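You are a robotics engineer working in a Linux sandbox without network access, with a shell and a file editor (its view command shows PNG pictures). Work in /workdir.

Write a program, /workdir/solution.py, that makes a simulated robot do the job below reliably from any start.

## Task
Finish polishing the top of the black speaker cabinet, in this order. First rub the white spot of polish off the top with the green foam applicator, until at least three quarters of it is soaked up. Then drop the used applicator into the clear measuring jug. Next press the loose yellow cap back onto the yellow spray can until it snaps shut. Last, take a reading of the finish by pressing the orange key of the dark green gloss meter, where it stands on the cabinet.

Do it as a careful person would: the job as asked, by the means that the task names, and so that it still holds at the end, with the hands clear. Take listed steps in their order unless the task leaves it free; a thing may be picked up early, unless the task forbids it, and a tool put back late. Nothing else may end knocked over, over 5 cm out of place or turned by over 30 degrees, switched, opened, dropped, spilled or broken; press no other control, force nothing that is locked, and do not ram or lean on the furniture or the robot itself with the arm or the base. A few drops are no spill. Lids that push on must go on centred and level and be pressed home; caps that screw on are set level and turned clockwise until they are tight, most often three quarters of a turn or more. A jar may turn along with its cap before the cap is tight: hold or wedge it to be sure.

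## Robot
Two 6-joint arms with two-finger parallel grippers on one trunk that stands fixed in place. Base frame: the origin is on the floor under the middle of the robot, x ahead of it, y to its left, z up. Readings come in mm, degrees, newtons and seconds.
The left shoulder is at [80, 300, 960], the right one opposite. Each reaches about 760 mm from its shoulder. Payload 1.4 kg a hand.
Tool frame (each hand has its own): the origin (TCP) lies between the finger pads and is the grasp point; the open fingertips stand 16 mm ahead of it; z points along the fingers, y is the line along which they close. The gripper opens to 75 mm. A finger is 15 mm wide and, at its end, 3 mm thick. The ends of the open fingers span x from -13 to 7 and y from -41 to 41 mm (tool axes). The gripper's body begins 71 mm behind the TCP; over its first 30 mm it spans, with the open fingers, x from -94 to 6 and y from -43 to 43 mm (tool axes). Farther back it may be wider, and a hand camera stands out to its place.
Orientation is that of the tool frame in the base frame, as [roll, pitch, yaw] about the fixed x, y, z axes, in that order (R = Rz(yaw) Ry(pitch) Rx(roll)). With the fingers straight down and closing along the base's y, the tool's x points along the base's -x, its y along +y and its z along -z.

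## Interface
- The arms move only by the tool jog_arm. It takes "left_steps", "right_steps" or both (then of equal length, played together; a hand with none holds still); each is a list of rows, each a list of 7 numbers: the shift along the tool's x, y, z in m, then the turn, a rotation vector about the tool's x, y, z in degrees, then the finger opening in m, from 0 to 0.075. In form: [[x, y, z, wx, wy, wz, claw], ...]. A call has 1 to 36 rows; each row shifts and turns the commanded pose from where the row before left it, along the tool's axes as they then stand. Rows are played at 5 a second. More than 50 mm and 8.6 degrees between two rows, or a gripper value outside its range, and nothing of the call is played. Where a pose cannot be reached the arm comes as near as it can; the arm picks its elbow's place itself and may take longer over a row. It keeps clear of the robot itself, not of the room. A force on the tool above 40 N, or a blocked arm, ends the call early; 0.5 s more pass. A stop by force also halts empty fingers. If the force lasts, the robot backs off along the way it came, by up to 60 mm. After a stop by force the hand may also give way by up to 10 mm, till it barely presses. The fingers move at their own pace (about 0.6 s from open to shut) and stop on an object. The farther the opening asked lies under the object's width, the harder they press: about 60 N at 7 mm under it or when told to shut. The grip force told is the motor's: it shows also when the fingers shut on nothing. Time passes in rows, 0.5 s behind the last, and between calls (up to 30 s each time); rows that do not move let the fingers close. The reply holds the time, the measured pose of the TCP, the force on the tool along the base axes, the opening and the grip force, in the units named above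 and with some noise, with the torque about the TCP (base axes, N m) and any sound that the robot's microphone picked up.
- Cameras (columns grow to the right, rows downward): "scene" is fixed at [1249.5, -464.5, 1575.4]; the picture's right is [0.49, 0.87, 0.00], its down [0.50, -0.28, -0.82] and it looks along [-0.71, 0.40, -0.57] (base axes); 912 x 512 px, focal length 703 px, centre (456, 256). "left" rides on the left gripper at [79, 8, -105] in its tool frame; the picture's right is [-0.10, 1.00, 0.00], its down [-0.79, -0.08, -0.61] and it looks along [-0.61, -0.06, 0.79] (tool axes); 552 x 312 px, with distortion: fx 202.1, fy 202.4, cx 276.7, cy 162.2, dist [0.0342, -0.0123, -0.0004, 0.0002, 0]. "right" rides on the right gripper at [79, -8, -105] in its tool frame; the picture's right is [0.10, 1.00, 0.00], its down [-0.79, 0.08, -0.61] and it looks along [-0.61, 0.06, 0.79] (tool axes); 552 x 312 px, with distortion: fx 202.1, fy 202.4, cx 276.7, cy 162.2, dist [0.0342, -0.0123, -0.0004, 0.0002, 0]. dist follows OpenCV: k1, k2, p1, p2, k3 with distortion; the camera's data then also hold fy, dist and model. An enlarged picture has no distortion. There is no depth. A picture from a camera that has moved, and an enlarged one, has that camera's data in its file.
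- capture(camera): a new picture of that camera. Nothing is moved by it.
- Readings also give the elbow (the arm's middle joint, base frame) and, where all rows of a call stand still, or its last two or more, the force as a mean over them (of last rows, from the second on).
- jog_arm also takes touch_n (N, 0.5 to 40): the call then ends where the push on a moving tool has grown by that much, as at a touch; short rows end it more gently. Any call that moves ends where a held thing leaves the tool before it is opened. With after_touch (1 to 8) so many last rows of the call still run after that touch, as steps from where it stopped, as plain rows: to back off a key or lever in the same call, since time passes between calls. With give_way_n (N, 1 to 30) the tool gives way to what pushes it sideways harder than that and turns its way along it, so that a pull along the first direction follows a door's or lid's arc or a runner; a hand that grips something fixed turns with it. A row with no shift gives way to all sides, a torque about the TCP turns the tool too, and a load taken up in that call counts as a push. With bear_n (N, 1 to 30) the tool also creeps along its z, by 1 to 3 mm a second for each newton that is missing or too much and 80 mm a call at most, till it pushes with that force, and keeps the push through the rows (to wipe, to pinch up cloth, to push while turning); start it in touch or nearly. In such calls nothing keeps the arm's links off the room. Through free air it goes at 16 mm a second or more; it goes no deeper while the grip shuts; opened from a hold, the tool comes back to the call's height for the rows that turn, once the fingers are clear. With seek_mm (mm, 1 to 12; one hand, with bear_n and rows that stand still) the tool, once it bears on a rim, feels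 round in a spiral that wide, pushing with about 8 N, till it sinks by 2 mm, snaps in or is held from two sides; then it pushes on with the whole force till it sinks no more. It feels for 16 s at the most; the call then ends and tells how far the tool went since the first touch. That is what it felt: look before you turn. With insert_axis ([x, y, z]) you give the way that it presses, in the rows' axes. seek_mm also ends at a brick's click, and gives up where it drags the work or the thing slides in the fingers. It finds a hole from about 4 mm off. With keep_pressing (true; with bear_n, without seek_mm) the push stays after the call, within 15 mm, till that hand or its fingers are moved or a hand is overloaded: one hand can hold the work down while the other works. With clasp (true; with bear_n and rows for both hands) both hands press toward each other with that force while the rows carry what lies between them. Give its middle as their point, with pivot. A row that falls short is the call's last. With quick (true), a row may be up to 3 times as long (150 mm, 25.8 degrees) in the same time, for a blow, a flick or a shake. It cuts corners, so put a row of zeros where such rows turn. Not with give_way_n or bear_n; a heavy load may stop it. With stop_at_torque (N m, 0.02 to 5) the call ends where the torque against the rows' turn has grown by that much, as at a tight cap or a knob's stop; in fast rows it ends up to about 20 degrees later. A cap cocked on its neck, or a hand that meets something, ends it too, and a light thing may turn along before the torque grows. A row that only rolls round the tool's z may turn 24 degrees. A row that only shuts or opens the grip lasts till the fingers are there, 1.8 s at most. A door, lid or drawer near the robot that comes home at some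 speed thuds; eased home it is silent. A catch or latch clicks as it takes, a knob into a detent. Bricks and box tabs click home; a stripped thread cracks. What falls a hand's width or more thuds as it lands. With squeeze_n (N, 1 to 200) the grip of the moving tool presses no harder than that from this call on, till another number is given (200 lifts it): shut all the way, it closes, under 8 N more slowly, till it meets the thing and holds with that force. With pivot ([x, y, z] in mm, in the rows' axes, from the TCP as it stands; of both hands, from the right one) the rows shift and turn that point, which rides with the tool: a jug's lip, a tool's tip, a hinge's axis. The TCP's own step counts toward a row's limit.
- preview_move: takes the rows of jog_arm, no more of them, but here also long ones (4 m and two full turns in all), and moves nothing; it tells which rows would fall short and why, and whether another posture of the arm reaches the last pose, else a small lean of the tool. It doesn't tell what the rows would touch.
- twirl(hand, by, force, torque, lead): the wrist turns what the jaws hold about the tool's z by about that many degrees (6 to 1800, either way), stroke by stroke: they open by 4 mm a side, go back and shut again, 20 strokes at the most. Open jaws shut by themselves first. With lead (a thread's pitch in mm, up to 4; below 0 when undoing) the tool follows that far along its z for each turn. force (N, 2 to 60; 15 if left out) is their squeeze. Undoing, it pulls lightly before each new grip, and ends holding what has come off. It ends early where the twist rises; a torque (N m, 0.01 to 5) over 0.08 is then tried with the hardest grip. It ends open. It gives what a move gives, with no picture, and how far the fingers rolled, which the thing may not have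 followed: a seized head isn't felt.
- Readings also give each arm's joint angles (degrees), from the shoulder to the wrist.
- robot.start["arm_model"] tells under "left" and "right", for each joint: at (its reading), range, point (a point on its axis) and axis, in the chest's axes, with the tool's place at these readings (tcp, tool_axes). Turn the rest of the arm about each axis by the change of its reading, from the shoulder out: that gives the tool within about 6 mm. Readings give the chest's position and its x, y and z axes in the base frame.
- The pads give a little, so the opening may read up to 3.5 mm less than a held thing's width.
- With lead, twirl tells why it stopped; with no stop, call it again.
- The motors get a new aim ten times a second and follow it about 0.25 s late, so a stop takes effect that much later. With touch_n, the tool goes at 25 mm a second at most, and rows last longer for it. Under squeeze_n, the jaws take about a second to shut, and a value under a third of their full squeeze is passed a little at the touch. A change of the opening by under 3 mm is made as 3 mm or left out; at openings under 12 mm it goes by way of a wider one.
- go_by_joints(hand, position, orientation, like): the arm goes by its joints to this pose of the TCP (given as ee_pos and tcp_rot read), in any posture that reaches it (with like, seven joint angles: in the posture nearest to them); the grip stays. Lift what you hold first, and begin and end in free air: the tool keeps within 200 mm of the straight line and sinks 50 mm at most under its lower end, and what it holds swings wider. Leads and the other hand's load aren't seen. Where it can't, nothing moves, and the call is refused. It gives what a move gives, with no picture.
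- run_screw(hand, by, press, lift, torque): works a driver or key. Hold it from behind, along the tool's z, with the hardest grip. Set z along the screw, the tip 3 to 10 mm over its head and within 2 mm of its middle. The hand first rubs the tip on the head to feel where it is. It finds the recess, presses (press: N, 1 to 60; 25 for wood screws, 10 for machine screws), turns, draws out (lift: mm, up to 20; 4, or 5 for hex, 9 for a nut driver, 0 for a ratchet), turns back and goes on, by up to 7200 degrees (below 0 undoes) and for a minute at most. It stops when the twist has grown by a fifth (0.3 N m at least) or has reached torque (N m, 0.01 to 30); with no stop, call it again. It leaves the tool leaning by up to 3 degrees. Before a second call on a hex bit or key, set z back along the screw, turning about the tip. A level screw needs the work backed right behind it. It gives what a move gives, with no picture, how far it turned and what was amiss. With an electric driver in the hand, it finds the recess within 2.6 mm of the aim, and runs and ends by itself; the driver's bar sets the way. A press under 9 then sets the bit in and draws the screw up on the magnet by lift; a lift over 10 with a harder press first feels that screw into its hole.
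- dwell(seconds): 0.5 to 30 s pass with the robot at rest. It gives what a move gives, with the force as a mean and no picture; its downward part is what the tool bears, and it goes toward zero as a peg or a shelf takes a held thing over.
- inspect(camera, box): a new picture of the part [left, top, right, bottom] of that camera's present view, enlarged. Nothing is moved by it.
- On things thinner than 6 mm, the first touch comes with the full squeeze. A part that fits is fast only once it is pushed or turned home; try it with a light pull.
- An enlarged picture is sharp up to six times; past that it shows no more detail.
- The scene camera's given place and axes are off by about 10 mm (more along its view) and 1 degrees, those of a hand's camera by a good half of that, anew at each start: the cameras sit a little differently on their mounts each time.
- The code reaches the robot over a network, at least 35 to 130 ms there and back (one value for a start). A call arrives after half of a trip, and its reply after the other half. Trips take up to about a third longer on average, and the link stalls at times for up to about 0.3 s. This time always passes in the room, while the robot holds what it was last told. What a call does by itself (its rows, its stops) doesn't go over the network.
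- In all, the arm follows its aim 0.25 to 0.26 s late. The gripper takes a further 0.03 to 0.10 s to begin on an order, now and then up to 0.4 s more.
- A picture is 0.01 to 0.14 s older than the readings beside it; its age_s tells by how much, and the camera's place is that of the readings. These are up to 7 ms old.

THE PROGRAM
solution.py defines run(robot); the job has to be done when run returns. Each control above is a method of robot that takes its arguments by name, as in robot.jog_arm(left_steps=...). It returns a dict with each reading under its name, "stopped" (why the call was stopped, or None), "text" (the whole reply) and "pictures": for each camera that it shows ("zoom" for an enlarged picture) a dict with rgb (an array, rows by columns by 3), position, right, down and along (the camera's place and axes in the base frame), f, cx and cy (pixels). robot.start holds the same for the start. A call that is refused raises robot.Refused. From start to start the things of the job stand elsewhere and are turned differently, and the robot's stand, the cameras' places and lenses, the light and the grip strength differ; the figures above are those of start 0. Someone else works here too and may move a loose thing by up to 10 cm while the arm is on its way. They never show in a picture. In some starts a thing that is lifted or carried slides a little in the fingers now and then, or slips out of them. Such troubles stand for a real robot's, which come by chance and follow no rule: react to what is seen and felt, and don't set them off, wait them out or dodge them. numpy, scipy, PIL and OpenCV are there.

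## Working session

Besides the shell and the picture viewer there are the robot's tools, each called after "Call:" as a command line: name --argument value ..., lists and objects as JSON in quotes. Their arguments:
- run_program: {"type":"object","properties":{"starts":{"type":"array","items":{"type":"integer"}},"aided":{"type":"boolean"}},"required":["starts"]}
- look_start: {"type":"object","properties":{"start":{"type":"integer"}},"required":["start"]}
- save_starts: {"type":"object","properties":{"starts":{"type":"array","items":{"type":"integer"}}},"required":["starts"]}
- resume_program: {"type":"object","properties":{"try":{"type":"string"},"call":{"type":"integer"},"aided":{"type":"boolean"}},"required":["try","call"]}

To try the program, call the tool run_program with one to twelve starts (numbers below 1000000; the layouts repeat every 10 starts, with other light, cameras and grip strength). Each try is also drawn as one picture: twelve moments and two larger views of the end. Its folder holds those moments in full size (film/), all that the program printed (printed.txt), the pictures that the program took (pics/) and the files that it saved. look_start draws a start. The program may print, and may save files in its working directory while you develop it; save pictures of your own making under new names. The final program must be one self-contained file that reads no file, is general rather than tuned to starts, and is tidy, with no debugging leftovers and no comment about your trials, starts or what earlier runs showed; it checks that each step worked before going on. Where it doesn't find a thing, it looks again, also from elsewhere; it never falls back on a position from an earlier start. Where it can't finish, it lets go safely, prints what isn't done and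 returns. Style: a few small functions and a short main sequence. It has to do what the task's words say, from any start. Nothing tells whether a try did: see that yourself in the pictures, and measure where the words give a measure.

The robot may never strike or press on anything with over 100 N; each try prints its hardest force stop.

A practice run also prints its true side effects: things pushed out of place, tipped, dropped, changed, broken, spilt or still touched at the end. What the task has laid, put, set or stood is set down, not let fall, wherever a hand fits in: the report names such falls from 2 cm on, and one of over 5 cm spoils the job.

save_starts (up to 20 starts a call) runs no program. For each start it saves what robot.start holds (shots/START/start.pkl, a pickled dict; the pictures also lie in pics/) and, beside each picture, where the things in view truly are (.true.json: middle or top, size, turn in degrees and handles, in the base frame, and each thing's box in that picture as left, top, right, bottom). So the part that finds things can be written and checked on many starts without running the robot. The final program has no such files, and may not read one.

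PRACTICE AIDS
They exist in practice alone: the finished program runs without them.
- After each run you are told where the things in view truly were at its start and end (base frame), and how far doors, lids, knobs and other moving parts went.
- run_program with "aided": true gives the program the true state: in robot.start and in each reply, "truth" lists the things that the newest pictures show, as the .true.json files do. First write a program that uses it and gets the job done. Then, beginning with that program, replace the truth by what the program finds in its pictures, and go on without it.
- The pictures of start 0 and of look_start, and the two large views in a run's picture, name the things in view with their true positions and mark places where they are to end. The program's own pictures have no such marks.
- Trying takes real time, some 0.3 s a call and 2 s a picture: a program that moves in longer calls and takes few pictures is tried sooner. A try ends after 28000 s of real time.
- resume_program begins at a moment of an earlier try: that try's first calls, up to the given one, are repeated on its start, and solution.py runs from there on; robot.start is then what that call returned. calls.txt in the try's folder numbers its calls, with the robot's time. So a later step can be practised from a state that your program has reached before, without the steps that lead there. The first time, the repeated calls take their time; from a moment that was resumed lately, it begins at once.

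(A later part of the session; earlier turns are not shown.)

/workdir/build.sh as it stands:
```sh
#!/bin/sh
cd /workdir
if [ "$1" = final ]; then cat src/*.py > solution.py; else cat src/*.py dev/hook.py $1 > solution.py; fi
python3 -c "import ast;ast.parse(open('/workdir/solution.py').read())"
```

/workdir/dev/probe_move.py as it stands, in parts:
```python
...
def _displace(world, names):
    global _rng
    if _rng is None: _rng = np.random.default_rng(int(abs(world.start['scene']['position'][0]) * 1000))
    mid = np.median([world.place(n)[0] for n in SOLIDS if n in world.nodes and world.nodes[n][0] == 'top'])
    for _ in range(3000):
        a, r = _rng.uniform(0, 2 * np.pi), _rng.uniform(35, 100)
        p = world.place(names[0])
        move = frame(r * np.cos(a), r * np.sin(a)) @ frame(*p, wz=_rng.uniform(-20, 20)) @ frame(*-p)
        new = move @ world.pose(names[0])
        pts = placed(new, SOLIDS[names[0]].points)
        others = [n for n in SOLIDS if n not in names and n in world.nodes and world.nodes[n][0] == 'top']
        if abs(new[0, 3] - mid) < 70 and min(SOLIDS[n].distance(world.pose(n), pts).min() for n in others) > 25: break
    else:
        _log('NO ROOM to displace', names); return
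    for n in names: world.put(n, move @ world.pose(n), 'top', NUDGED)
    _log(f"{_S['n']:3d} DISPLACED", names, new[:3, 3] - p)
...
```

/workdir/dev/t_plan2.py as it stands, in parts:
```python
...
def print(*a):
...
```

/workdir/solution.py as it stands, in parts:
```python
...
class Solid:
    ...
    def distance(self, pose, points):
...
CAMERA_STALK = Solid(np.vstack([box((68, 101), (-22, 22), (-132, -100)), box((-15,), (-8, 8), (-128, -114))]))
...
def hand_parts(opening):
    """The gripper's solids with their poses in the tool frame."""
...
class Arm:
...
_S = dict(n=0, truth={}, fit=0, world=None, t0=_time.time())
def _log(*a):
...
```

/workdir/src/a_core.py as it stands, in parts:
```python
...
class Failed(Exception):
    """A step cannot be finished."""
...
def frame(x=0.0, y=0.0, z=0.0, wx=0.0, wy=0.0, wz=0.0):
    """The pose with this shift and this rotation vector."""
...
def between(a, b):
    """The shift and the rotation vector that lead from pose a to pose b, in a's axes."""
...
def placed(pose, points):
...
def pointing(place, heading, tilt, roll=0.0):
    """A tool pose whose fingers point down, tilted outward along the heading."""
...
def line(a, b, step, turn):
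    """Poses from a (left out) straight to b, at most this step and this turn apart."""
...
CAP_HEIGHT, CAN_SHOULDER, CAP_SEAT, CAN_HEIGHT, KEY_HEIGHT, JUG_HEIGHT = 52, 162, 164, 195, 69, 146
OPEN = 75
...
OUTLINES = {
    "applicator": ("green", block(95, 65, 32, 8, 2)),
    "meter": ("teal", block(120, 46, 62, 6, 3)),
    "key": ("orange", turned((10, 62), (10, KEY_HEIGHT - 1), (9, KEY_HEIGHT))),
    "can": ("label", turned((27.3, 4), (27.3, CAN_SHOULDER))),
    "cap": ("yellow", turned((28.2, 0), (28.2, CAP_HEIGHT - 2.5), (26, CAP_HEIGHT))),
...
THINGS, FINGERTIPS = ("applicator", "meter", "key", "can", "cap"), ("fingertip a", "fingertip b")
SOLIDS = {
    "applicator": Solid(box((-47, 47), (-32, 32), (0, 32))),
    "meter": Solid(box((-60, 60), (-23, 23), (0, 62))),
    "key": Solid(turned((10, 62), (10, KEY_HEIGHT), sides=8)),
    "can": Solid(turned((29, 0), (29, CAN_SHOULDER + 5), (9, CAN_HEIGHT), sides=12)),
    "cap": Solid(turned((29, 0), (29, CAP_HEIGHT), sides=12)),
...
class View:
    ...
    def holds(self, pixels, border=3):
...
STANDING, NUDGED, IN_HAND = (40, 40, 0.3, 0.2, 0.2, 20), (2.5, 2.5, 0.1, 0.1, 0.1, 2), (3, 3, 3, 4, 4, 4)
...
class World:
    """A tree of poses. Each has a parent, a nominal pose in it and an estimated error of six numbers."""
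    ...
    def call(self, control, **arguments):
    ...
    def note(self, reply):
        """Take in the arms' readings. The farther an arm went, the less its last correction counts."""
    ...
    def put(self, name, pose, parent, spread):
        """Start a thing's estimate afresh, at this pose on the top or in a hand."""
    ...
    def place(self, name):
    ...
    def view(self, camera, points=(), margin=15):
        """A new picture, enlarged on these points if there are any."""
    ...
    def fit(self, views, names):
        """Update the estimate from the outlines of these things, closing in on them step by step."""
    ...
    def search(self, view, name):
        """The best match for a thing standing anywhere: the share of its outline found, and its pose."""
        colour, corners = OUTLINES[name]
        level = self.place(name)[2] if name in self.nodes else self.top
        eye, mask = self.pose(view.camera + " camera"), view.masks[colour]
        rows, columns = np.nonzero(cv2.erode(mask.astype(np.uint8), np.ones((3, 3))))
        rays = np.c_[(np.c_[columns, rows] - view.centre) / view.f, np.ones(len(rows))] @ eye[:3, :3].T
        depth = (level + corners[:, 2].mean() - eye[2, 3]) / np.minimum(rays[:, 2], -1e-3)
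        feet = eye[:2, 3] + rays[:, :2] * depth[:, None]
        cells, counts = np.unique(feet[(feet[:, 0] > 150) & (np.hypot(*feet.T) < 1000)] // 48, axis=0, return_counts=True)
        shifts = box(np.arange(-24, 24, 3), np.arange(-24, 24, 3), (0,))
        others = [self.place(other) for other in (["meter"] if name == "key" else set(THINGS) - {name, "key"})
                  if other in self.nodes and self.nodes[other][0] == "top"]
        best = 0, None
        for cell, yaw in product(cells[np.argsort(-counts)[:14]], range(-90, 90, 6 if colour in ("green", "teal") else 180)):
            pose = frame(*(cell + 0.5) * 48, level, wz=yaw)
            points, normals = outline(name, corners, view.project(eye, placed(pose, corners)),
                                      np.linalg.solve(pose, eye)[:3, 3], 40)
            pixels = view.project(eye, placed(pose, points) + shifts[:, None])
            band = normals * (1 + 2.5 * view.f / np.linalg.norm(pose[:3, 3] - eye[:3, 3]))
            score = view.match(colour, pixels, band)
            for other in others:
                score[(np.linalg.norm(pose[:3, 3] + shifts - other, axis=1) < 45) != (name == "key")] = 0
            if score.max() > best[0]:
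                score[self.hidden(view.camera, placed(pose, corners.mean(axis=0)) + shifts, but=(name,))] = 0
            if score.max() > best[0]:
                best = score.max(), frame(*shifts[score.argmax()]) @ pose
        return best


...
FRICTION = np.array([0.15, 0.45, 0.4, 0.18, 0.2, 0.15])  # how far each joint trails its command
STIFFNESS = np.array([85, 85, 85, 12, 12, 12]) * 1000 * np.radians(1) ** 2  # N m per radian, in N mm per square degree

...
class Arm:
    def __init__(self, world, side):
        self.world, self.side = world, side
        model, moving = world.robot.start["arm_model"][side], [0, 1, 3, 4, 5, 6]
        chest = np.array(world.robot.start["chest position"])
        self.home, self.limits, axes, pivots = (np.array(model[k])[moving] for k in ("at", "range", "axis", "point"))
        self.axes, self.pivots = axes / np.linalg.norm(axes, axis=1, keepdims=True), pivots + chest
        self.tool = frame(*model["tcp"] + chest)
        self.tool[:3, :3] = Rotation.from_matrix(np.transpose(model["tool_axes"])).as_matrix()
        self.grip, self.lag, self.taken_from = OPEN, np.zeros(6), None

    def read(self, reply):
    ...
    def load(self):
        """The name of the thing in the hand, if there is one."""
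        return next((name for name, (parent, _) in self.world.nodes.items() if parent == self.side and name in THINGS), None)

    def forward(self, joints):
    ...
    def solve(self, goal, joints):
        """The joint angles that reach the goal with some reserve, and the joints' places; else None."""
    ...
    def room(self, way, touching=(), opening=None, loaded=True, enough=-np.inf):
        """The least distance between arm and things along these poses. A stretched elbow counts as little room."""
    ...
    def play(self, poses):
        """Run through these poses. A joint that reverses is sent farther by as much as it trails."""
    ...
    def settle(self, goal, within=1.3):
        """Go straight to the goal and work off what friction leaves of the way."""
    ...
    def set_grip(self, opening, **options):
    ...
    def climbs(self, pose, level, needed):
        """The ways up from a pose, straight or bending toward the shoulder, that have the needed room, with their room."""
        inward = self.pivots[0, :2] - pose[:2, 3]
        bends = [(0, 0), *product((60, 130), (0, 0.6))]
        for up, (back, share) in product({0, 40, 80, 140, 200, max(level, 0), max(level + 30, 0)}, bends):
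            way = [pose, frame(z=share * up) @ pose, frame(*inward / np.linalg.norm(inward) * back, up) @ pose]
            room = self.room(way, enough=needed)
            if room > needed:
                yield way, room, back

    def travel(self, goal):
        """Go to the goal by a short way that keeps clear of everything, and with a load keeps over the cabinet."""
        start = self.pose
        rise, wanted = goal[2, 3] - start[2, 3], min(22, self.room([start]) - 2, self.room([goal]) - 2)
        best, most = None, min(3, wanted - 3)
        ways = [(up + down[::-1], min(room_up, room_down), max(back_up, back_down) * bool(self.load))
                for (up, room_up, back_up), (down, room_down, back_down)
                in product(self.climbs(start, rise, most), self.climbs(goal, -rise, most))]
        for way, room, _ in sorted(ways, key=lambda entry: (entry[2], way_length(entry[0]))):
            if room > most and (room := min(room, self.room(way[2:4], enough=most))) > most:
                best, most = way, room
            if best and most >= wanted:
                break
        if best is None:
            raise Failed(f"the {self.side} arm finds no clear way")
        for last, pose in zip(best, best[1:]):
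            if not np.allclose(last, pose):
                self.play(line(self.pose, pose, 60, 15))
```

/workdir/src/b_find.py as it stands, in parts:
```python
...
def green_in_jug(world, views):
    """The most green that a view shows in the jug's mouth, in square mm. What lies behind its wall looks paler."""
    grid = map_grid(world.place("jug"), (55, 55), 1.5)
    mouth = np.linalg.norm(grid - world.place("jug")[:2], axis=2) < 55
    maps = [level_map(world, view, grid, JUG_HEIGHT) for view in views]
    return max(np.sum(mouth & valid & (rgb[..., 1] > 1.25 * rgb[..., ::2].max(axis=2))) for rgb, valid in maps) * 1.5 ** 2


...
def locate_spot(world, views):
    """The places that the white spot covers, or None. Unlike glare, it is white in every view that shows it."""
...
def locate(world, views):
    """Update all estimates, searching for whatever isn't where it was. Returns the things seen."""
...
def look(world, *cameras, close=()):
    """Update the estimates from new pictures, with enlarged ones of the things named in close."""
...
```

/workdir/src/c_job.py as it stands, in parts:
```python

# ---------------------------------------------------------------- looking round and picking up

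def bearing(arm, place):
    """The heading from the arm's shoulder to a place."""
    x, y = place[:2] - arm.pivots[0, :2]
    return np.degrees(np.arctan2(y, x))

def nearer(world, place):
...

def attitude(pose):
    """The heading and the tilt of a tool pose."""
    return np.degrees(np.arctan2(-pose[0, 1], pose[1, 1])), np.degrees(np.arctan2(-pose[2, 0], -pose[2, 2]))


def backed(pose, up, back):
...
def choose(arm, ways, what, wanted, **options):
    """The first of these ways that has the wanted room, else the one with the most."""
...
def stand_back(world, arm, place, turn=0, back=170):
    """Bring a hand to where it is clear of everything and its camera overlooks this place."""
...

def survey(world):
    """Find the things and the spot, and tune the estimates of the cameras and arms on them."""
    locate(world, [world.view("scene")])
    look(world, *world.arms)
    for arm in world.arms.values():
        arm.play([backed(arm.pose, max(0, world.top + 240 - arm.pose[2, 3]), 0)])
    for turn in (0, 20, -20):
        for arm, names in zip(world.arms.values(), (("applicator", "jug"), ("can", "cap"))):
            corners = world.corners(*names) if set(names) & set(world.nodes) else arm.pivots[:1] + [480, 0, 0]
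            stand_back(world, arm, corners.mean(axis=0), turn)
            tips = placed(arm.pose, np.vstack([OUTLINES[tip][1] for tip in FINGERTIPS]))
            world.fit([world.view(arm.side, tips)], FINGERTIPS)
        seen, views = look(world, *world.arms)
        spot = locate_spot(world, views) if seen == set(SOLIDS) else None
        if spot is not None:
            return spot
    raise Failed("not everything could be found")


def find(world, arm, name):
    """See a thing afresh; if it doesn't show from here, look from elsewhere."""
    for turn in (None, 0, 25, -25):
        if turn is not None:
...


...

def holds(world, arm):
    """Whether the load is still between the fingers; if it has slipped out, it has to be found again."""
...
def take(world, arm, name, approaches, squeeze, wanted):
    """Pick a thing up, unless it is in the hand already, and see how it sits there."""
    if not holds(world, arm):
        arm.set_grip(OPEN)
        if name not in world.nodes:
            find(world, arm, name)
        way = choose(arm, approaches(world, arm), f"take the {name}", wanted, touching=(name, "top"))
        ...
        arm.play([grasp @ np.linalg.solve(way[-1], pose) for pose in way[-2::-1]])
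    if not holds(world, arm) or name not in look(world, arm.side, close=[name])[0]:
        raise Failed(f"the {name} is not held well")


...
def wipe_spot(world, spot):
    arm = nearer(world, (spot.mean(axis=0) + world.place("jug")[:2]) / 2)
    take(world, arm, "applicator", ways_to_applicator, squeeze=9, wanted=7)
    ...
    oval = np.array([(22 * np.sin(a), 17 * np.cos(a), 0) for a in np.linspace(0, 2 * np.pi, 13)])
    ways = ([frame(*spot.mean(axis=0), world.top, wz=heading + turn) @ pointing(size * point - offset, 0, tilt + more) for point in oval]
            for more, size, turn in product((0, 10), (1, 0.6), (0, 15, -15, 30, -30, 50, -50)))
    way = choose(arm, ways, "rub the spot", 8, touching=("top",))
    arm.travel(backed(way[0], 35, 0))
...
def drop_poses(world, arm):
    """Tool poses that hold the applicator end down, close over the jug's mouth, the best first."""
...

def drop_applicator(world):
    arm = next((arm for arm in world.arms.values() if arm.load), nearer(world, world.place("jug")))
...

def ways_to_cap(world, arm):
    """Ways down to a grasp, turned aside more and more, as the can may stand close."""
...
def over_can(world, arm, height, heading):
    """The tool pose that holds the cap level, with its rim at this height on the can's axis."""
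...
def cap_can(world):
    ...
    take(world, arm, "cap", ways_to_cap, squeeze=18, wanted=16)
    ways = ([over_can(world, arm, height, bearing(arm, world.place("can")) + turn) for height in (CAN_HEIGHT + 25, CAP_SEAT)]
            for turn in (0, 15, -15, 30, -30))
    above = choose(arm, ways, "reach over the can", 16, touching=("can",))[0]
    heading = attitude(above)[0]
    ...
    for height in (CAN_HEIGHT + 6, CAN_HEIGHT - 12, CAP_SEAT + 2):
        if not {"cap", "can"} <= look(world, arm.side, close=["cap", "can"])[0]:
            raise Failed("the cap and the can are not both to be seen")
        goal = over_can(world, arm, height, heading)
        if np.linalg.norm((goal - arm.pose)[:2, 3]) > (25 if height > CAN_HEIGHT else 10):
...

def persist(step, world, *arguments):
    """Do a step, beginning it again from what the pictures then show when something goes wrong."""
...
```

View /workdir/dev/b.jpg

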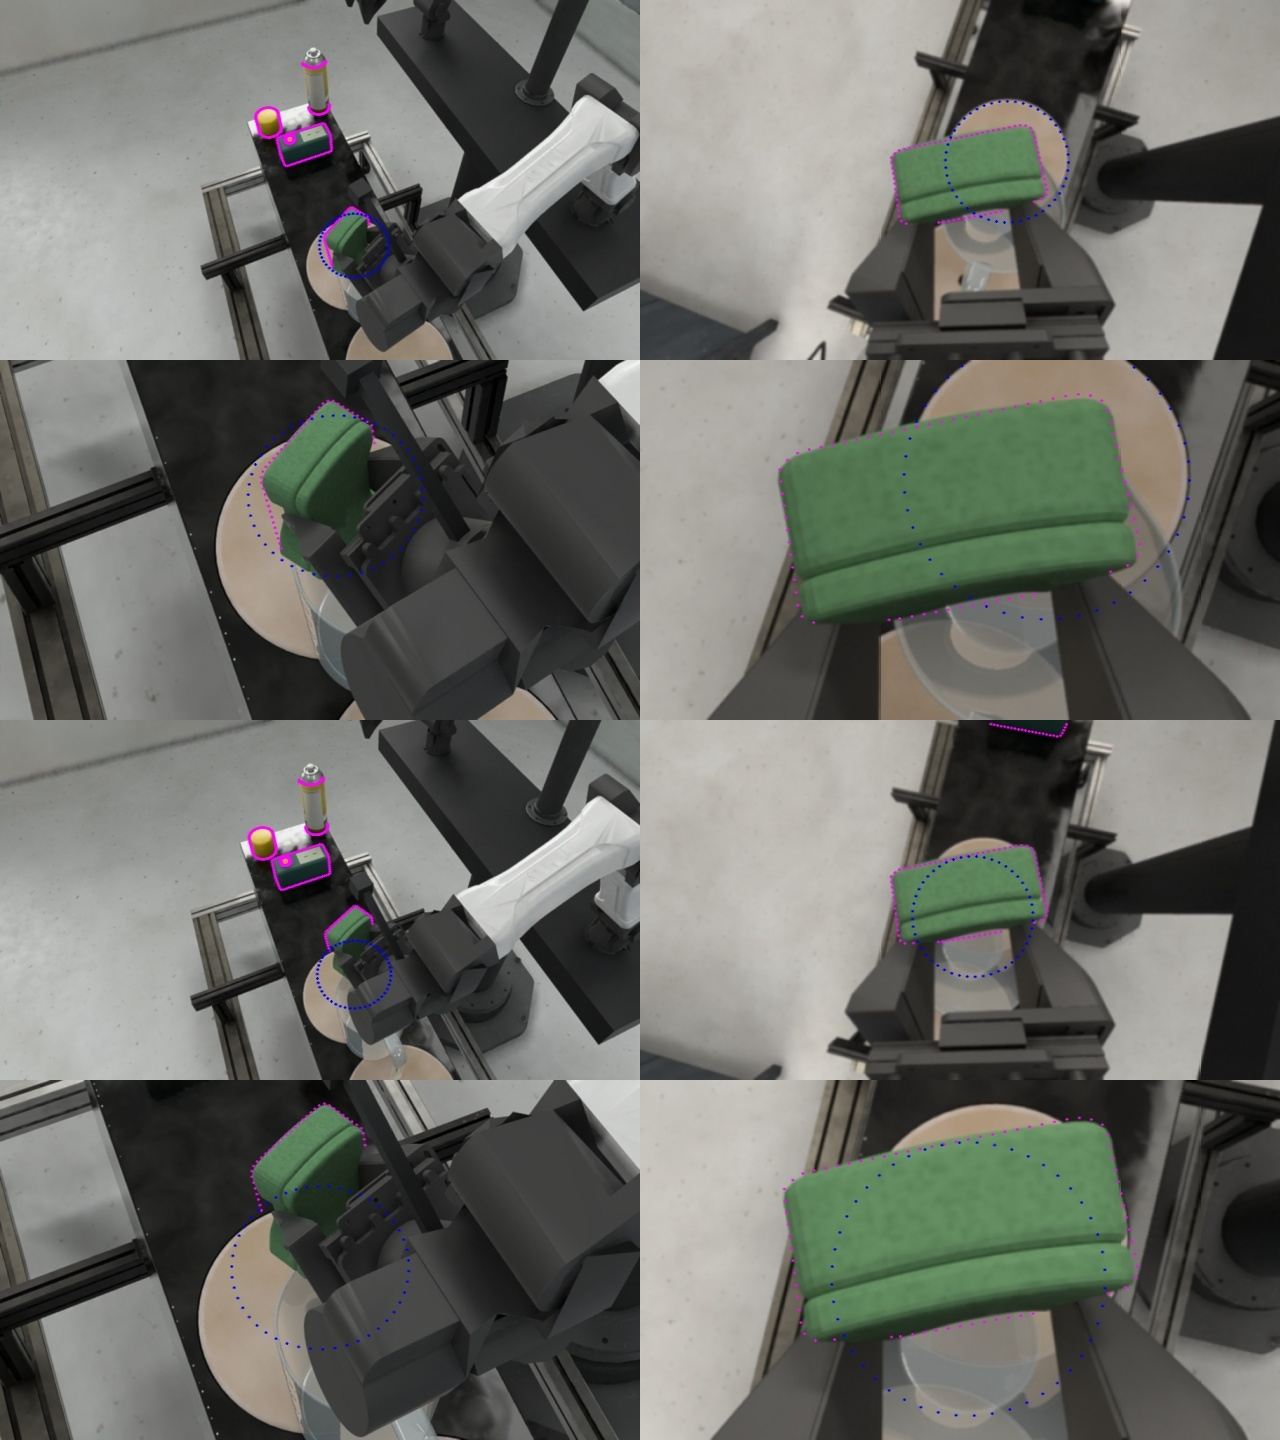

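View /workdir/dev/a.jpg

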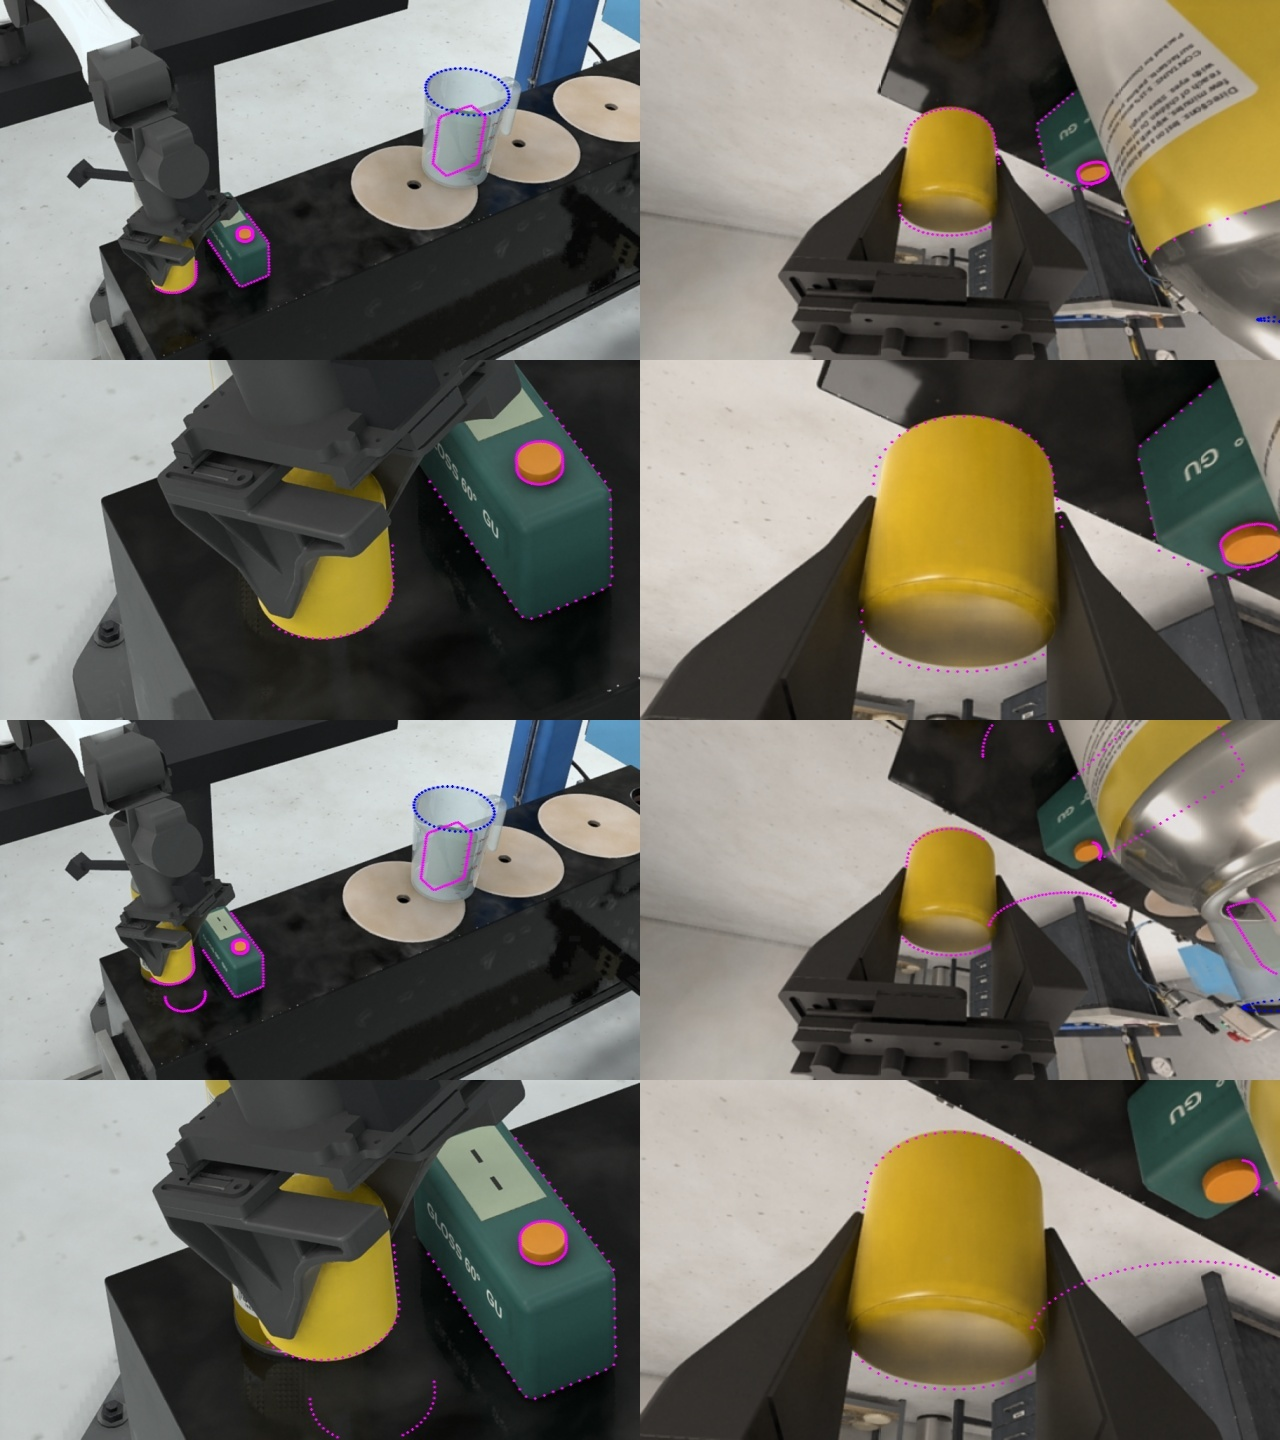

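```bash
cd /workdir && cp -r src src_019 && python3 - <<'EOF'
import re
def sub(path, old, new):
    s = open(path).read(); assert s.count(old) == 1, (path, old, s.count(old)); open(path, 'w').write(s.replace(old, new))
A, B, C = 'src/a_core.py', 'src/b_find.py', 'src/c_job.py'

sub(A, "self.grip, self.lag, self.taken_from = OPEN, np.zeros(6), None",
       "self.grip, self.lag, self.taken_from, self.way_back = OPEN, np.zeros(6), None, [self.tool]")
sub(A, '''        for last, pose in zip(best, best[1:]):
            if not np.allclose(last, pose):
                self.play(line(self.pose, pose, 60, 15))
''', '''        self.follow(best[1:])
        self.way_back = best[:2:-1]

    def follow(self, way):
        for pose in way:
            if np.linalg.norm(between(self.pose, pose)) > 1:
                self.way_back = [self.pose]
                self.play(line(self.pose, pose, 60, 15))

    def retreat(self):
        """Rise out of the work and go back up the way that the hand came down."""
        rise = max(0, self.way_back[0][2, 3] - self.pose[2, 3])
        self.follow([frame(z=rise) @ self.pose] + self.way_back)
        self.way_back = [self.pose]
''')
print(open(A).read()[-1900:])
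EOF
```

```text
= [(0, 0), *product((60, 130), (0, 0.6))]
        for up, (back, share) in product({0, 40, 80, 140, 200, max(level, 0), max(level + 30, 0)}, bends):
            way = [pose, frame(z=share * up) @ pose, frame(*inward / np.linalg.norm(inward) * back, up) @ pose]
            room = self.room(way, enough=needed)
            if room > needed:
                yield way, room, back

    def travel(self, goal):
        """Go to the goal by a short way that keeps clear of everything, and with a load keeps over the cabinet."""
        start = self.pose
        rise, wanted = goal[2, 3] - start[2, 3], min(22, self.room([start]) - 2, self.room([goal]) - 2)
        best, most = None, min(3, wanted - 3)
        ways = [(up + down[::-1], min(room_up, room_down), max(back_up, back_down) * bool(self.load))
                for (up, room_up, back_up), (down, room_down, back_down)
                in product(self.climbs(start, rise, most), self.climbs(goal, -rise, most))]
        for way, room, _ in sorted(ways, key=lambda entry: (entry[2], way_length(entry[0]))):
            if room > most and (room := min(room, self.room(way[2:4], enough=most))) > most:
                best, most = way, room
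            if best and most >= wanted:
                break
        if best is None:
            raise Failed(f"the {self.side} arm finds no clear way")
        self.follow(best[1:])
        self.way_back = best[:2:-1]

    def follow(self, way):
        for pose in way:
            if np.linalg.norm(between(self.pose, pose)) > 1:
                self.way_back = [self.pose]
                self.play(line(self.pose, pose, 60, 15))

    def retreat(self):
        """Rise out of the work and go back up the way that the hand came down."""
        rise = max(0, self.way_back[0][2, 3] - self.pose[2, 3])
        self.follow([frame(z=rise) @ self.pose] + self.way_back)
        self.way_back = [self.pose]
```

```bash
cd /workdir && python3 - <<'EOF'
def sub(path, old, new):
    s = open(path).read(); assert s.count(old) == 1, (path, old, s.count(old)); open(path, 'w').write(s.replace(old, new))
A, B, C = 'src/a_core.py', 'src/b_find.py', 'src/c_job.py'
s = open(A).read()
s = s[:s.index("        self.follow(best[1:])")] + '''        self.follow(best)
        self.way_back = best[:2:-1]

    def follow(self, way):
        for last, pose in zip(way, way[1:]):
            if not np.allclose(last, pose):
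                self.way_back = [last]
                self.play(line(self.pose, pose, 60, 15))

    def retreat(self):
        """Rise out of the work and, if it is still clear, go back up the way that the hand came down."""
        risen = frame(z=max(0, self.way_back[0][2, 3] - self.pose[2, 3])) @ self.pose
        clear = self.room([risen] + self.way_back) > min(3, self.room([risen]) - 3)
        self.follow([self.pose, risen] + (self.way_back if clear else []))
        self.way_back = [self.pose]
'''
open(A, 'w').write(s)

# long lines
sub(A, '''        cells, counts = np.unique(feet[(feet[:, 0] > 150) & (np.hypot(*feet.T) < 1000)] // 48, axis=0, return_counts=True)
''', '''        within_reach = (feet[:, 0] > 150) & (np.hypot(*feet.T) < 1000)
        cells, counts = np.unique(feet[within_reach] // 48, axis=0, return_counts=True)
        yaws = range(-90, 90, 6 if name in ("applicator", "meter") else 180)
''')
sub(A, '''product(cells[np.argsort(-counts)[:14]], range(-90, 90, 6 if colour in ("green", "teal") else 180)):''',
       '''product(cells[np.argsort(-counts)[:14]], yaws):''')
sub(A, '''        return next((name for name, (parent, _) in self.world.nodes.items() if parent == self.side and name in THINGS), None)
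''', '''        nodes = self.world.nodes
        return next((name for name in THINGS if name in nodes and nodes[name][0] == self.side), None)
''')
sub(A, '''"""The ways up from a pose, straight or bending toward the shoulder, that have the needed room, with their room."""''',
       '''"""The ways up from a pose that have the needed room, each with its room and its bend toward the shoulder."""''')
sub(A, '''STIFFNESS = np.array([85, 85, 85, 12, 12, 12]) * 1000 * np.radians(1) ** 2  # N m per radian, in N mm per square degree''',
       '''STIFFNESS = np.array([85, 85, 85, 12, 12, 12]) * 1000 * np.radians(1) ** 2  # N m per radian, brought to mm and degrees''')
sub(B, '''    return max(np.sum(mouth & valid & (rgb[..., 1] > 1.25 * rgb[..., ::2].max(axis=2))) for rgb, valid in maps) * 1.5 ** 2
''', '''    greens = [valid & (rgb[..., 1] > 1.25 * rgb[..., ::2].max(axis=2)) for rgb, valid in maps]
    return max(np.sum(mouth & green) for green in greens) * 1.5 ** 2
''')

s = open(C).read()
a, b = s.index("def survey(world):"), s.index("def holds(world, arm):")
s = s[:a] + '''def overlook(world, turn):
    """Bring each hand to where it overlooks the things on its side. One with a load stays over the cabinet."""
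    for arm in sorted(world.arms.values(), key=lambda arm: bool(arm.load)):
        if arm.load:
            stand_back(world, arm, (world.place("meter") + world.place("jug")) / 2, turn, back=0)
        else:
            places = [world.place(name) for name in SOLIDS if name in world.nodes]
            places = [place for place in places if nearer(world, place) is arm] or [arm.pivots[0] + AHEAD]
            stand_back(world, arm, np.mean(places, axis=0), turn)


def survey(world):
    """Find the things and the spot, and tune the estimates of the cameras and arms on them."""
    locate(world, [world.view("scene")])
    look(world, *world.arms)
    for arm in world.arms.values():
        arm.play([backed(arm.pose, max(0, world.top + 240 - arm.pose[2, 3]), 0)])
    for turn in (0, 20, -20):
        overlook(world, turn)
        for arm in world.arms.values():
            tips = placed(arm.pose, np.vstack([OUTLINES[tip][1] for tip in FINGERTIPS]))
            world.fit([world.view(arm.side, tips)], FINGERTIPS)
        seen, views = look(world, *world.arms)
        spot = locate_spot(world, views) if seen == set(SOLIDS) else None
        if spot is not None:
            return spot
    raise Failed("not everything could be found")


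def see(world, arm, *names):
    """Update the estimates of these things from close by."""
    unseen = set(names) - look(world, arm.side, close=names)[0]
    if unseen:
        raise Failed(f"the {unseen.pop()} is not to be seen")


def close_in(world, arm, name, way):
    """Go along a way that ends at a thing, looking before each leg. Returns the end, corrected by what was seen."""
    relative = [np.linalg.solve(world.pose(name), pose) for pose in way]
    arm.travel(way[0])
    for here, there in zip(relative, relative[1:]):
        see(world, arm, name)
        if np.linalg.norm(between(arm.pose, world.pose(name) @ here)) > 20:
            raise Failed(f"the {name} is not where it was")
        goal = world.pose(name) @ there
        arm.settle(goal, 2)
    return goal


''' + s[b:]
open(C, 'w').write(s)
sub(C, '''# ---------------------------------------------------------------- looking round and picking up

''', '''# ---------------------------------------------------------------- looking round and picking up

AHEAD = np.array([480, 0, 0])  # from a shoulder to the middle of its arm's reach


''')
sub(C, '''            find(world, arm, name)
''', '''            see(world, arm, name)
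''')
sub(C, '''    if not holds(world, arm) or name not in look(world, arm.side, close=[name])[0]:
        raise Failed(f"the {name} is not held well")
''', '''    if not holds(world, arm):
        raise Failed(f"the {name} is not in the hand")
    see(world, arm, name)
''')
sub(C, '''    ways = ([frame(*spot.mean(axis=0), world.top, wz=heading + turn) @ pointing(size * point - offset, 0, tilt + more) for point in oval]
            for more, size, turn in product((0, 10), (1, 0.6), (0, 15, -15, 30, -30, 50, -50)))
''', '''    middle = frame(*spot.mean(axis=0), world.top, wz=heading)
    ways = ([middle @ frame(wz=turn) @ pointing(size * point - offset, 0, tilt + more) for point in oval]
            for more, size, turn in product((0, 10), (1, 0.6), (0, 15, -15, 30, -30, 50, -50)))
''')
s = open(C).read()
a, b = s.index("def drop_applicator(world):"), s.index("def ways_to_cap(world, arm):")
s = s[:a] + '''def release_over_jug(world, arm):
    ways = ([backed(pose, 60, 0), pose] for pose in drop_poses(world, arm))
    above, pose = choose(arm, ways, "reach over the jug", 8, opening=OPEN, loaded=False)
    arm.travel(above)
    see(world, arm, "applicator", "jug")
    middle = placed(pose @ np.linalg.solve(arm.pose, world.pose("applicator")), (0, 0, 16))
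    miss = world.place("jug")[:2] - middle[:2]
    if np.linalg.norm(miss) > 25:
        raise Failed("the jug is not where it was")
    arm.settle(frame(*miss) @ pose, 3)
    arm.set_grip(OPEN)
    del world.nodes["applicator"]
    arm.play([above])


def lies_in_jug(world, arm):
    """Look into the jug from several sides, till the applicator shows there."""
    world.put("applicator", world.pose("jug") @ frame(-16, 0, 52, wy=90), "jug", NUDGED)
    for turn in (0, 25, -25):
        stand_back(world, arm, world.place("jug"), turn, back=40)
        if green_in_jug(world, look(world, arm.side, close=["jug"])[1]) > 300:
            return True
    del world.nodes["applicator"]
    return False


def drop_applicator(world):
    arm = next((arm for arm in world.arms.values() if arm.load), nearer(world, world.place("jug")))
    if "applicator" in world.nodes and world.nodes["applicator"][0] != "jug":
        take(world, arm, "applicator", ways_to_applicator, squeeze=9, wanted=7)
        release_over_jug(world, arm)
    if not lies_in_jug(world, arm):
        raise Failed("the applicator is not in the jug")
    stand_back(world, arm, world.place("jug"))


''' + s[b:]
a = s.index("def persist(")
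s = s[:a] + '''def withdraw(world):
    """Let things come to rest, feel what is still held, and bring the hands up."""
    world.note(world.call("dwell", seconds=1.5))
    for arm in world.arms.values():
        holds(world, arm)
        arm.retreat()


def persist(step, world):
    """Do a step. When something goes wrong, look at everything from elsewhere and begin the step again."""
    for turn in (None, 0, 20, -20, 10, -10, 30, -30):
        try:
            if turn is not None:
                withdraw(world)
                overlook(world, turn)
                look(world, *world.arms)
            return step(world)
        except Failed as failure:
            print("Setback:", failure)
            reason = failure
    raise reason


def let_go(world, arm):
    """Set any load down where it was taken from, and bring the hand clear."""
    if arm.load:
        name = arm.load
        home = arm.taken_from @ np.linalg.solve(world.pose(name), arm.pose)
        arm.travel(backed(home, 35, 0))
        arm.settle(home)
        arm.set_grip(OPEN)
        world.put(name, arm.taken_from, "top", NUDGED)
        arm.play([backed(home, 50, 30)])
    stand_back(world, arm, arm.pivots[0] + AHEAD)


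def run(robot):
    world = World(robot)
    left_to_do = ["wipe off the polish", "drop the applicator into the jug", "cap the can", "take the reading"]
    try:
        spot = persist(survey, world)
        for step in (lambda world: wipe_spot(world, spot), drop_applicator, cap_can, take_reading):
            persist(step, world)
            left_to_do.pop(0)
        print("All four steps are done.")
    except Failed as failure:
        print(f"Stopped, as {failure}. Not done: {'; '.join(left_to_do)}.")
        with suppress(Failed):
            withdraw(world)
        for arm in world.arms.values():
            with suppress(Failed):
                let_go(world, arm)
'''
open(C, 'w').write(s)
sub(C, '''    ways = ([over_can(world, arm, height, bearing(arm, world.place("can")) + turn) for height in (CAN_HEIGHT + 25, CAP_SEAT)]
            for turn in (0, 15, -15, 30, -30))
''', '''    headings = bearing(arm, world.place("can")) + np.array([0, 15, -15, 30, -30])
    ways = ([over_can(world, arm, height, heading) for height in (CAN_HEIGHT + 25, CAP_SEAT)] for heading in headings)
''')
sub(C, '''        if not {"cap", "can"} <= look(world, arm.side, close=["cap", "can"])[0]:
            raise Failed("the cap and the can are not both to be seen")
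''', '''        see(world, arm, "cap", "can")
''')
EOF
awk 'length>120{print FILENAME": "FNR": "length}' src/*.py; grep -n "find(" src/*.py; sed -n '/^def ways_to_cap/,/^def take_reading/p' src/c_job.py
```

```text
def ways_to_cap(world, arm):
    """Ways down to a grasp, turned aside more and more, as the can may stand close."""
    place = world.place("cap") + [0, 0, 33]
    entries = ((80, 0), (55, 35), (55, -35))
    for (up, aside), turn, tilt in product(entries, sorted(range(-66, 67, 3), key=abs), (36, 44, 32, 28, 24, 20)):
        grasp = pointing(place, bearing(arm, place) + turn, tilt)
        yield [backed(grasp, up, abs(aside) / 3) @ frame(y=aside), backed(grasp, 42, 0), grasp]


def over_can(world, arm, height, heading):
    """The tool pose that holds the cap level, with its rim at this height on the can's axis."""
    grip = np.linalg.solve(world.pose("cap"), arm.pose)
    return frame(*world.place("can") + [0, 0, height], wz=heading - attitude(grip)[0]) @ grip


def cap_can(world):
    arm = nearer(world, world.place("can"))
    take(world, arm, "cap", ways_to_cap, squeeze=18, wanted=16)
    headings = bearing(arm, world.place("can")) + np.array([0, 15, -15, 30, -30])
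    ways = ([over_can(world, arm, height, heading) for height in (CAN_HEIGHT + 25, CAP_SEAT)] for heading in headings)
    above = choose(arm, ways, "reach over the can", 16, touching=("can",))[0]
    heading = attitude(above)[0]
    arm.travel(above)
    world.heard = ""
    for height in (CAN_HEIGHT + 6, CAN_HEIGHT - 12, CAP_SEAT + 2):
        see(world, arm, "cap", "can")
        goal = over_can(world, arm, height, heading)
        if np.linalg.norm((goal - arm.pose)[:2, 3]) > (25 if height > CAN_HEIGHT else 10):
            raise Failed("the cap is not over the can")
        arm.settle(goal)
    arm.set_grip(0, squeeze_n=45)
    with suppress(Failed), arm.pressing(range(2, 33, 2), lambda: "snap" in world.heard):
        pass
    if "snap" not in world.heard:
        raise Failed("the cap did not snap shut")
    arm.set_grip(OPEN)
    world.put("cap", frame(*world.place("can") + [0, 0, CAP_SEAT]), "top", NUDGED)
    world.put("can", world.pose("can"), "cap", NUDGED)
    arm.play([backed(arm.pose, 55, 30)])


def take_reading(world):
```

```bash
cd /workdir && python3 - <<'EOF'
def sub(path, old, new):
    s = open(path).read(); assert s.count(old) == 1, (path, old, s.count(old)); open(path, 'w').write(s.replace(old, new))
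C = 'src/c_job.py'
sub(C, '''def attitude(pose):''', '''def hand_for(world, place):
    """The arm that holds something already, else the one nearer to the place."""
    return next((arm for arm in world.arms.values() if arm.load), nearer(world, place))


def attitude(pose):''')
sub(C, '''    arm = nearer(world, (spot.mean(axis=0) + world.place("jug")[:2]) / 2)''', '''    arm = hand_for(world, (spot.mean(axis=0) + world.place("jug")[:2]) / 2)''')
sub(C, '''    arm = next((arm for arm in world.arms.values() if arm.load), nearer(world, world.place("jug")))''', '''    arm = hand_for(world, world.place("jug"))''')
sub(C, '''    arm = nearer(world, world.place("can"))
    take(world, arm, "cap", ways_to_cap, squeeze=18, wanted=16)
    headings''', '''    headings''')
sub(C, '''def cap_can(world):
    headings''', '''def set_on_can(world, arm):
    """Lower the cap over the nozzle in stages, centring it on the can before each."""
    headings''')
sub(C, '''    arm.travel(above)
    world.heard = ""
    for height''', '''    arm.travel(above)
    for height''')
sub(C, '''        arm.settle(goal)
    arm.set_grip(0, squeeze_n=45)
''', '''        arm.settle(goal)


def cap_can(world):
    arm = hand_for(world, world.place("can"))
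    take(world, arm, "cap", ways_to_cap, squeeze=18, wanted=16)
    world.heard = ""
    set_on_can(world, arm)
    arm.set_grip(0, squeeze_n=45)
''')
sub(C, '''    arm.set_grip(OPEN)
    world.put("cap", frame(*world.place("can") + [0, 0, CAP_SEAT]), "top", NUDGED)
    world.put("can", world.pose("can"), "cap", NUDGED)
    arm.play([backed(arm.pose, 55, 30)])
''', '''    world.put("cap", frame(*world.place("can") + [0, 0, CAP_SEAT]), "top", NUDGED)
    world.put("can", world.pose("can"), "cap", NUDGED)
    arm.set_grip(OPEN)
    with suppress(Failed):
        arm.play([backed(arm.pose, 55, 30)])
''')
# the move probe: the false place must be clear of the hands too
P = 'dev/probe_move.py'
sub(P, '''        if abs(new[0, 3] - mid) < 70 and''', '''        hands = np.vstack([placed(a.pose @ q, s.points) for a in world.arms.values() for s, q in hand_parts(a.opening) + [(CAMERA_STALK, frame())]] + [placed(world.pose(a.load), SOLIDS[a.load].points) for a in world.arms.values() if a.load])
        if abs(new[0, 3] - mid) < 70 and SOLIDS[names[0]].distance(new, hands).min() > 15 and''')
EOF
cat > dev/probe_slip.py <<'EOF'


# probe: the fingers let go of each carried thing once, after a random length of way
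_rng = None; _carry = dict(way=0, done=set()); _WAY = WAY_RANGE
_send0 = Arm.send
def _send(self, steps, **options):
    global _rng
    if _rng is None: _rng = np.random.default_rng(int(abs(self.world.start['scene']['position'][0]) * 1000))
    name = self.load
    if name and self.grip == 0 and name not in _carry['done']:
        limit = _carry.setdefault(name, _rng.uniform(*_WAY[name]))
        for i, step in enumerate(steps):
            _carry['way'] += np.linalg.norm(step[:3])
            if _carry['way'] > limit:
                _send0(self, steps[:i + 1], **options)
                _log(f"{_S['n']:3d} SLIP", name, round(limit), self.world.place(name) - [0, 0, self.world.top])
                self.grip = OPEN; _send0(self, np.zeros((3, 6))); self.grip = 0; _send0(self, np.zeros((2, 6)))
                _carry['done'].add(name); _carry['way'] = 0
                raise Failed('the probe let it slip')
        return _send0(self, steps, **options)
    return _send0(self, steps, **options)
Arm.send = _send
EOF
sed 's/WAY_RANGE/dict(applicator=(35, 260), cap=(35, 110))/' dev/probe_slip.py > dev/probe_slip_low.py
awk 'length>120{print FILENAME": "FNR": "length}' src/*.py; ./build.sh dev/probe_slip_low.py; python3 -m pyflakes solution.py 2>/dev/null | head
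```

```text
(no output)
```

Call:
run_program --starts '[1,3,5,7,9]' --aided true

```text
start 1: the program ran to its end; ended at 255 s after 220 calls; force stops 0; side effects: none; picture: runs/021_start1/film.png
truly, at the start (base frame, mm): green foam applicator middle [540.0, 220.0, 767.0]; measuring jug middle [540.0, 365.0, 823.0], turned 90.0 degrees; furniture polish can middle [466.0, -117.0, 847.0], turned -106.0 degrees; orange meter key middle [573.0, -30.0, 816.0], slid to -0.0 (shut 0.0, open 3.0); masking disc middle [542.0, 271.0, 747.0], turned 90.0 degrees; masking disc middle [543.0, 478.0, 747.0], turned 127.0 degrees; lid middle [600.0, -140.0, 776.0], turned 90.0 degrees; gloss meter middle [540.0, -30.0, 781.0], turned 90.0 degrees; masked speaker cabinet middle [542.0, 355.0, 584.0], turned 90.0 degrees; masking disc middle [543.0, 684.0, 747.0], turned 164.0 degrees
truly, at the end (base frame, mm): green foam applicator middle [537.0, 344.0, 802.0]; measuring jug middle [540.0, 365.0, 823.0], turned 90.0 degrees; furniture polish can middle [466.0, -118.0, 847.0], turned -107.0 degrees; orange meter key middle [573.0, -30.0, 816.0], slid to -0.0 (shut 0.0, open 3.0); lid middle [466.0, -118.0, 940.0], turned 93.0 degrees; gloss meter middle [540.0, -30.0, 781.0], turned 90.0 degrees; masking disc middle [543.0, 271.0, 747.0], turned 90.0 degrees; masking disc middle [543.0, 478.0, 747.0], turned 127.0 degrees
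truly, parts that move: orange meter key slides from 0 (shut) to 3 (open) mm: -0 at the start, -0 to 2.2 on the way, -0 at the end
Setback: the probe let it slip
Setback: the probe let it slip
All four steps are done.

start 3: the program ran to its end; ended at 242 s after 209 calls; force stops 0; side effects: none; picture: runs/021_start3/film.png
truly, at the start (base frame, mm): green foam applicator middle [590.0, 120.0, 767.0]; measuring jug middle [590.0, 265.0, 823.0], turned 90.0 degrees; furniture polish can middle [511.0, -203.0, 847.0], turned -103.0 degrees; orange meter key middle [623.0, -130.0, 816.0], slid to -0.0 (shut 0.0, open 3.0); masking disc middle [593.0, 378.0, 747.0], turned 127.0 degrees; masking disc middle [592.0, 171.0, 747.0], turned 90.0 degrees; gloss meter middle [590.0, -130.0, 781.0], turned 90.0 degrees; lid middle [650.0, -240.0, 776.0], turned 90.0 degrees; masked speaker cabinet middle [592.0, 255.0, 584.0], turned 90.0 degrees; masking disc middle [593.0, 584.0, 747.0], turned 164.0 degrees
truly, at the end (base frame, mm): green foam applicator middle [593.0, 263.0, 802.0]; measuring jug middle [590.0, 265.0, 823.0], turned 90.0 degrees; furniture polish can middle [511.0, -204.0, 847.0], turned -103.0 degrees; orange meter key middle [623.0, -130.0, 816.0], slid to -0.0 (shut 0.0, open 3.0); lid middle [511.0, -204.0, 940.0], turned 86.0 degrees; gloss meter middle [590.0, -130.0, 781.0], turned 90.0 degrees; masking disc middle [592.0, 171.0, 747.0], turned 90.0 degrees; masking disc middle [593.0, 378.0, 747.0], turned 127.0 degrees; masking disc middle [593.0, 584.0, 747.0], turned 164.0 degrees
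truly, parts that move: orange meter key slides from 0 (shut) to 3 (open) mm: -0 at the start, -0 to 3 on the way, -0 at the end
Setback: the probe let it slip
Setback: the probe let it slip
All four steps are done.

start 5: the program ran to its end; ended at 261 s after 222 calls; force stops 0; side effects: none; picture: runs/021_start5/film.png
truly, at the start (base frame, mm): green foam applicator middle [540.0, 170.0, 767.0]; measuring jug middle [540.0, 315.0, 823.0], turned 90.0 degrees; furniture polish can middle [504.0, -184.0, 847.0], turned -32.0 degrees; orange meter key middle [573.0, -80.0, 816.0], slid to -0.0 (shut 0.0, open 3.0); masking disc middle [542.0, 221.0, 747.0], turned 90.0 degrees; masking disc middle [543.0, 428.0, 747.0], turned 127.0 degrees; lid middle [600.0, -190.0, 776.0], turned 90.0 degrees; gloss meter middle [540.0, -80.0, 781.0], turned 90.0 degrees; masked speaker cabinet middle [542.0, 305.0, 584.0], turned 90.0 degrees; masking disc middle [543.0, 634.0, 747.0], turned 164.0 degrees
truly, at the end (base frame, mm): green foam applicator middle [538.0, 291.0, 802.0]; measuring jug middle [540.0, 315.0, 823.0], turned 90.0 degrees; furniture polish can middle [503.0, -185.0, 847.0], turned -32.0 degrees; orange meter key middle [573.0, -80.0, 816.0], slid to -0.0 (shut 0.0, open 3.0); lid middle [503.0, -185.0, 940.0], turned 68.0 degrees; gloss meter middle [540.0, -80.0, 781.0], turned 90.0 degrees; masking disc middle [543.0, 221.0, 747.0], turned 90.0 degrees; masking disc middle [543.0, 428.0, 747.0], turned 127.0 degrees
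truly, parts that move: orange meter key slides from 0 (shut) to 3 (open) mm: -0 at the start, -0 to 2.3 on the way, -0 at the end
Setback: the probe let it slip
Setback: the probe let it slip
All four steps are done.

start 7: the program ran to its end; ended at 260 s after 222 calls; force stops 0; side effects: none; picture: runs/021_start7/film.png
truly, at the start (base frame, mm): green foam applicator middle [540.0, 220.0, 767.0]; measuring jug middle [540.0, 365.0, 823.0], turned 90.0 degrees; furniture polish can middle [480.0, -104.0, 847.0], turned -8.0 degrees; orange meter key middle [573.0, -30.0, 816.0], slid to -0.0 (shut 0.0, open 3.0); masking disc middle [542.0, 271.0, 747.0], turned 90.0 degrees; masking disc middle [543.0, 478.0, 747.0], turned 127.0 degrees; lid middle [600.0, -140.0, 776.0], turned 90.0 degrees; gloss meter middle [540.0, -30.0, 781.0], turned 90.0 degrees; masked speaker cabinet middle [542.0, 355.0, 584.0], turned 90.0 degrees; masking disc middle [543.0, 684.0, 747.0], turned 164.0 degrees
truly, at the end (base frame, mm): green foam applicator middle [541.0, 340.0, 802.0]; measuring jug middle [540.0, 365.0, 823.0], turned 90.0 degrees; furniture polish can middle [480.0, -105.0, 847.0], turned -8.0 degrees; orange meter key middle [573.0, -30.0, 816.0], slid to -0.0 (shut 0.0, open 3.0); lid middle [480.0, -105.0, 940.0], turned 103.0 degrees; gloss meter middle [540.0, -30.0, 781.0], turned 90.0 degrees; masking disc middle [543.0, 271.0, 747.0], turned 90.0 degrees; masking disc middle [543.0, 478.0, 747.0], turned 127.0 degrees
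truly, parts that move: orange meter key slides from 0 (shut) to 3 (open) mm: -0 at the start, -0 to 2.2 on the way, -0 at the end
Setback: the probe let it slip
Setback: the probe let it slip
All four steps are done.

start 9: the program ran to its end; ended at 276 s after 221 calls; force stops 0; side effects: none; picture: runs/021_start9/film.png
truly, at the start (base frame, mm): green foam applicator middle [540.0, 170.0, 767.0]; measuring jug middle [540.0, 315.0, 823.0], turned 90.0 degrees; furniture polish can middle [462.0, -159.0, 847.0], turned 20.0 degrees; orange meter key middle [573.0, -80.0, 816.0], slid to -0.0 (shut 0.0, open 3.0); masking disc middle [542.0, 221.0, 747.0], turned 90.0 degrees; masking disc middle [543.0, 428.0, 747.0], turned 127.0 degrees; lid middle [600.0, -190.0, 776.0], turned 90.0 degrees; gloss meter middle [540.0, -80.0, 781.0], turned 90.0 degrees; masked speaker cabinet middle [542.0, 305.0, 584.0], turned 90.0 degrees; masking disc middle [543.0, 634.0, 747.0], turned 164.0 degrees
truly, at the end (base frame, mm): green foam applicator middle [547.0, 309.0, 802.0]; measuring jug middle [540.0, 315.0, 823.0], turned 90.0 degrees; furniture polish can middle [462.0, -159.0, 847.0], turned 20.0 degrees; orange meter key middle [573.0, -80.0, 816.0], slid to -0.0 (shut 0.0, open 3.0); lid middle [462.0, -159.0, 940.0], turned 82.0 degrees; gloss meter middle [540.0, -80.0, 781.0], turned 90.0 degrees; masking disc middle [543.0, 221.0, 747.0], turned 90.0 degrees; masking disc middle [543.0, 428.0, 747.0], turned 127.0 degrees
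truly, parts that move: orange meter key slides from 0 (shut) to 3 (open) mm: -0 at the start, -0 to 2.3 on the way, -0 at the end
Setback: the probe let it slip
Setback: the probe let it slip
All four steps are done.
```

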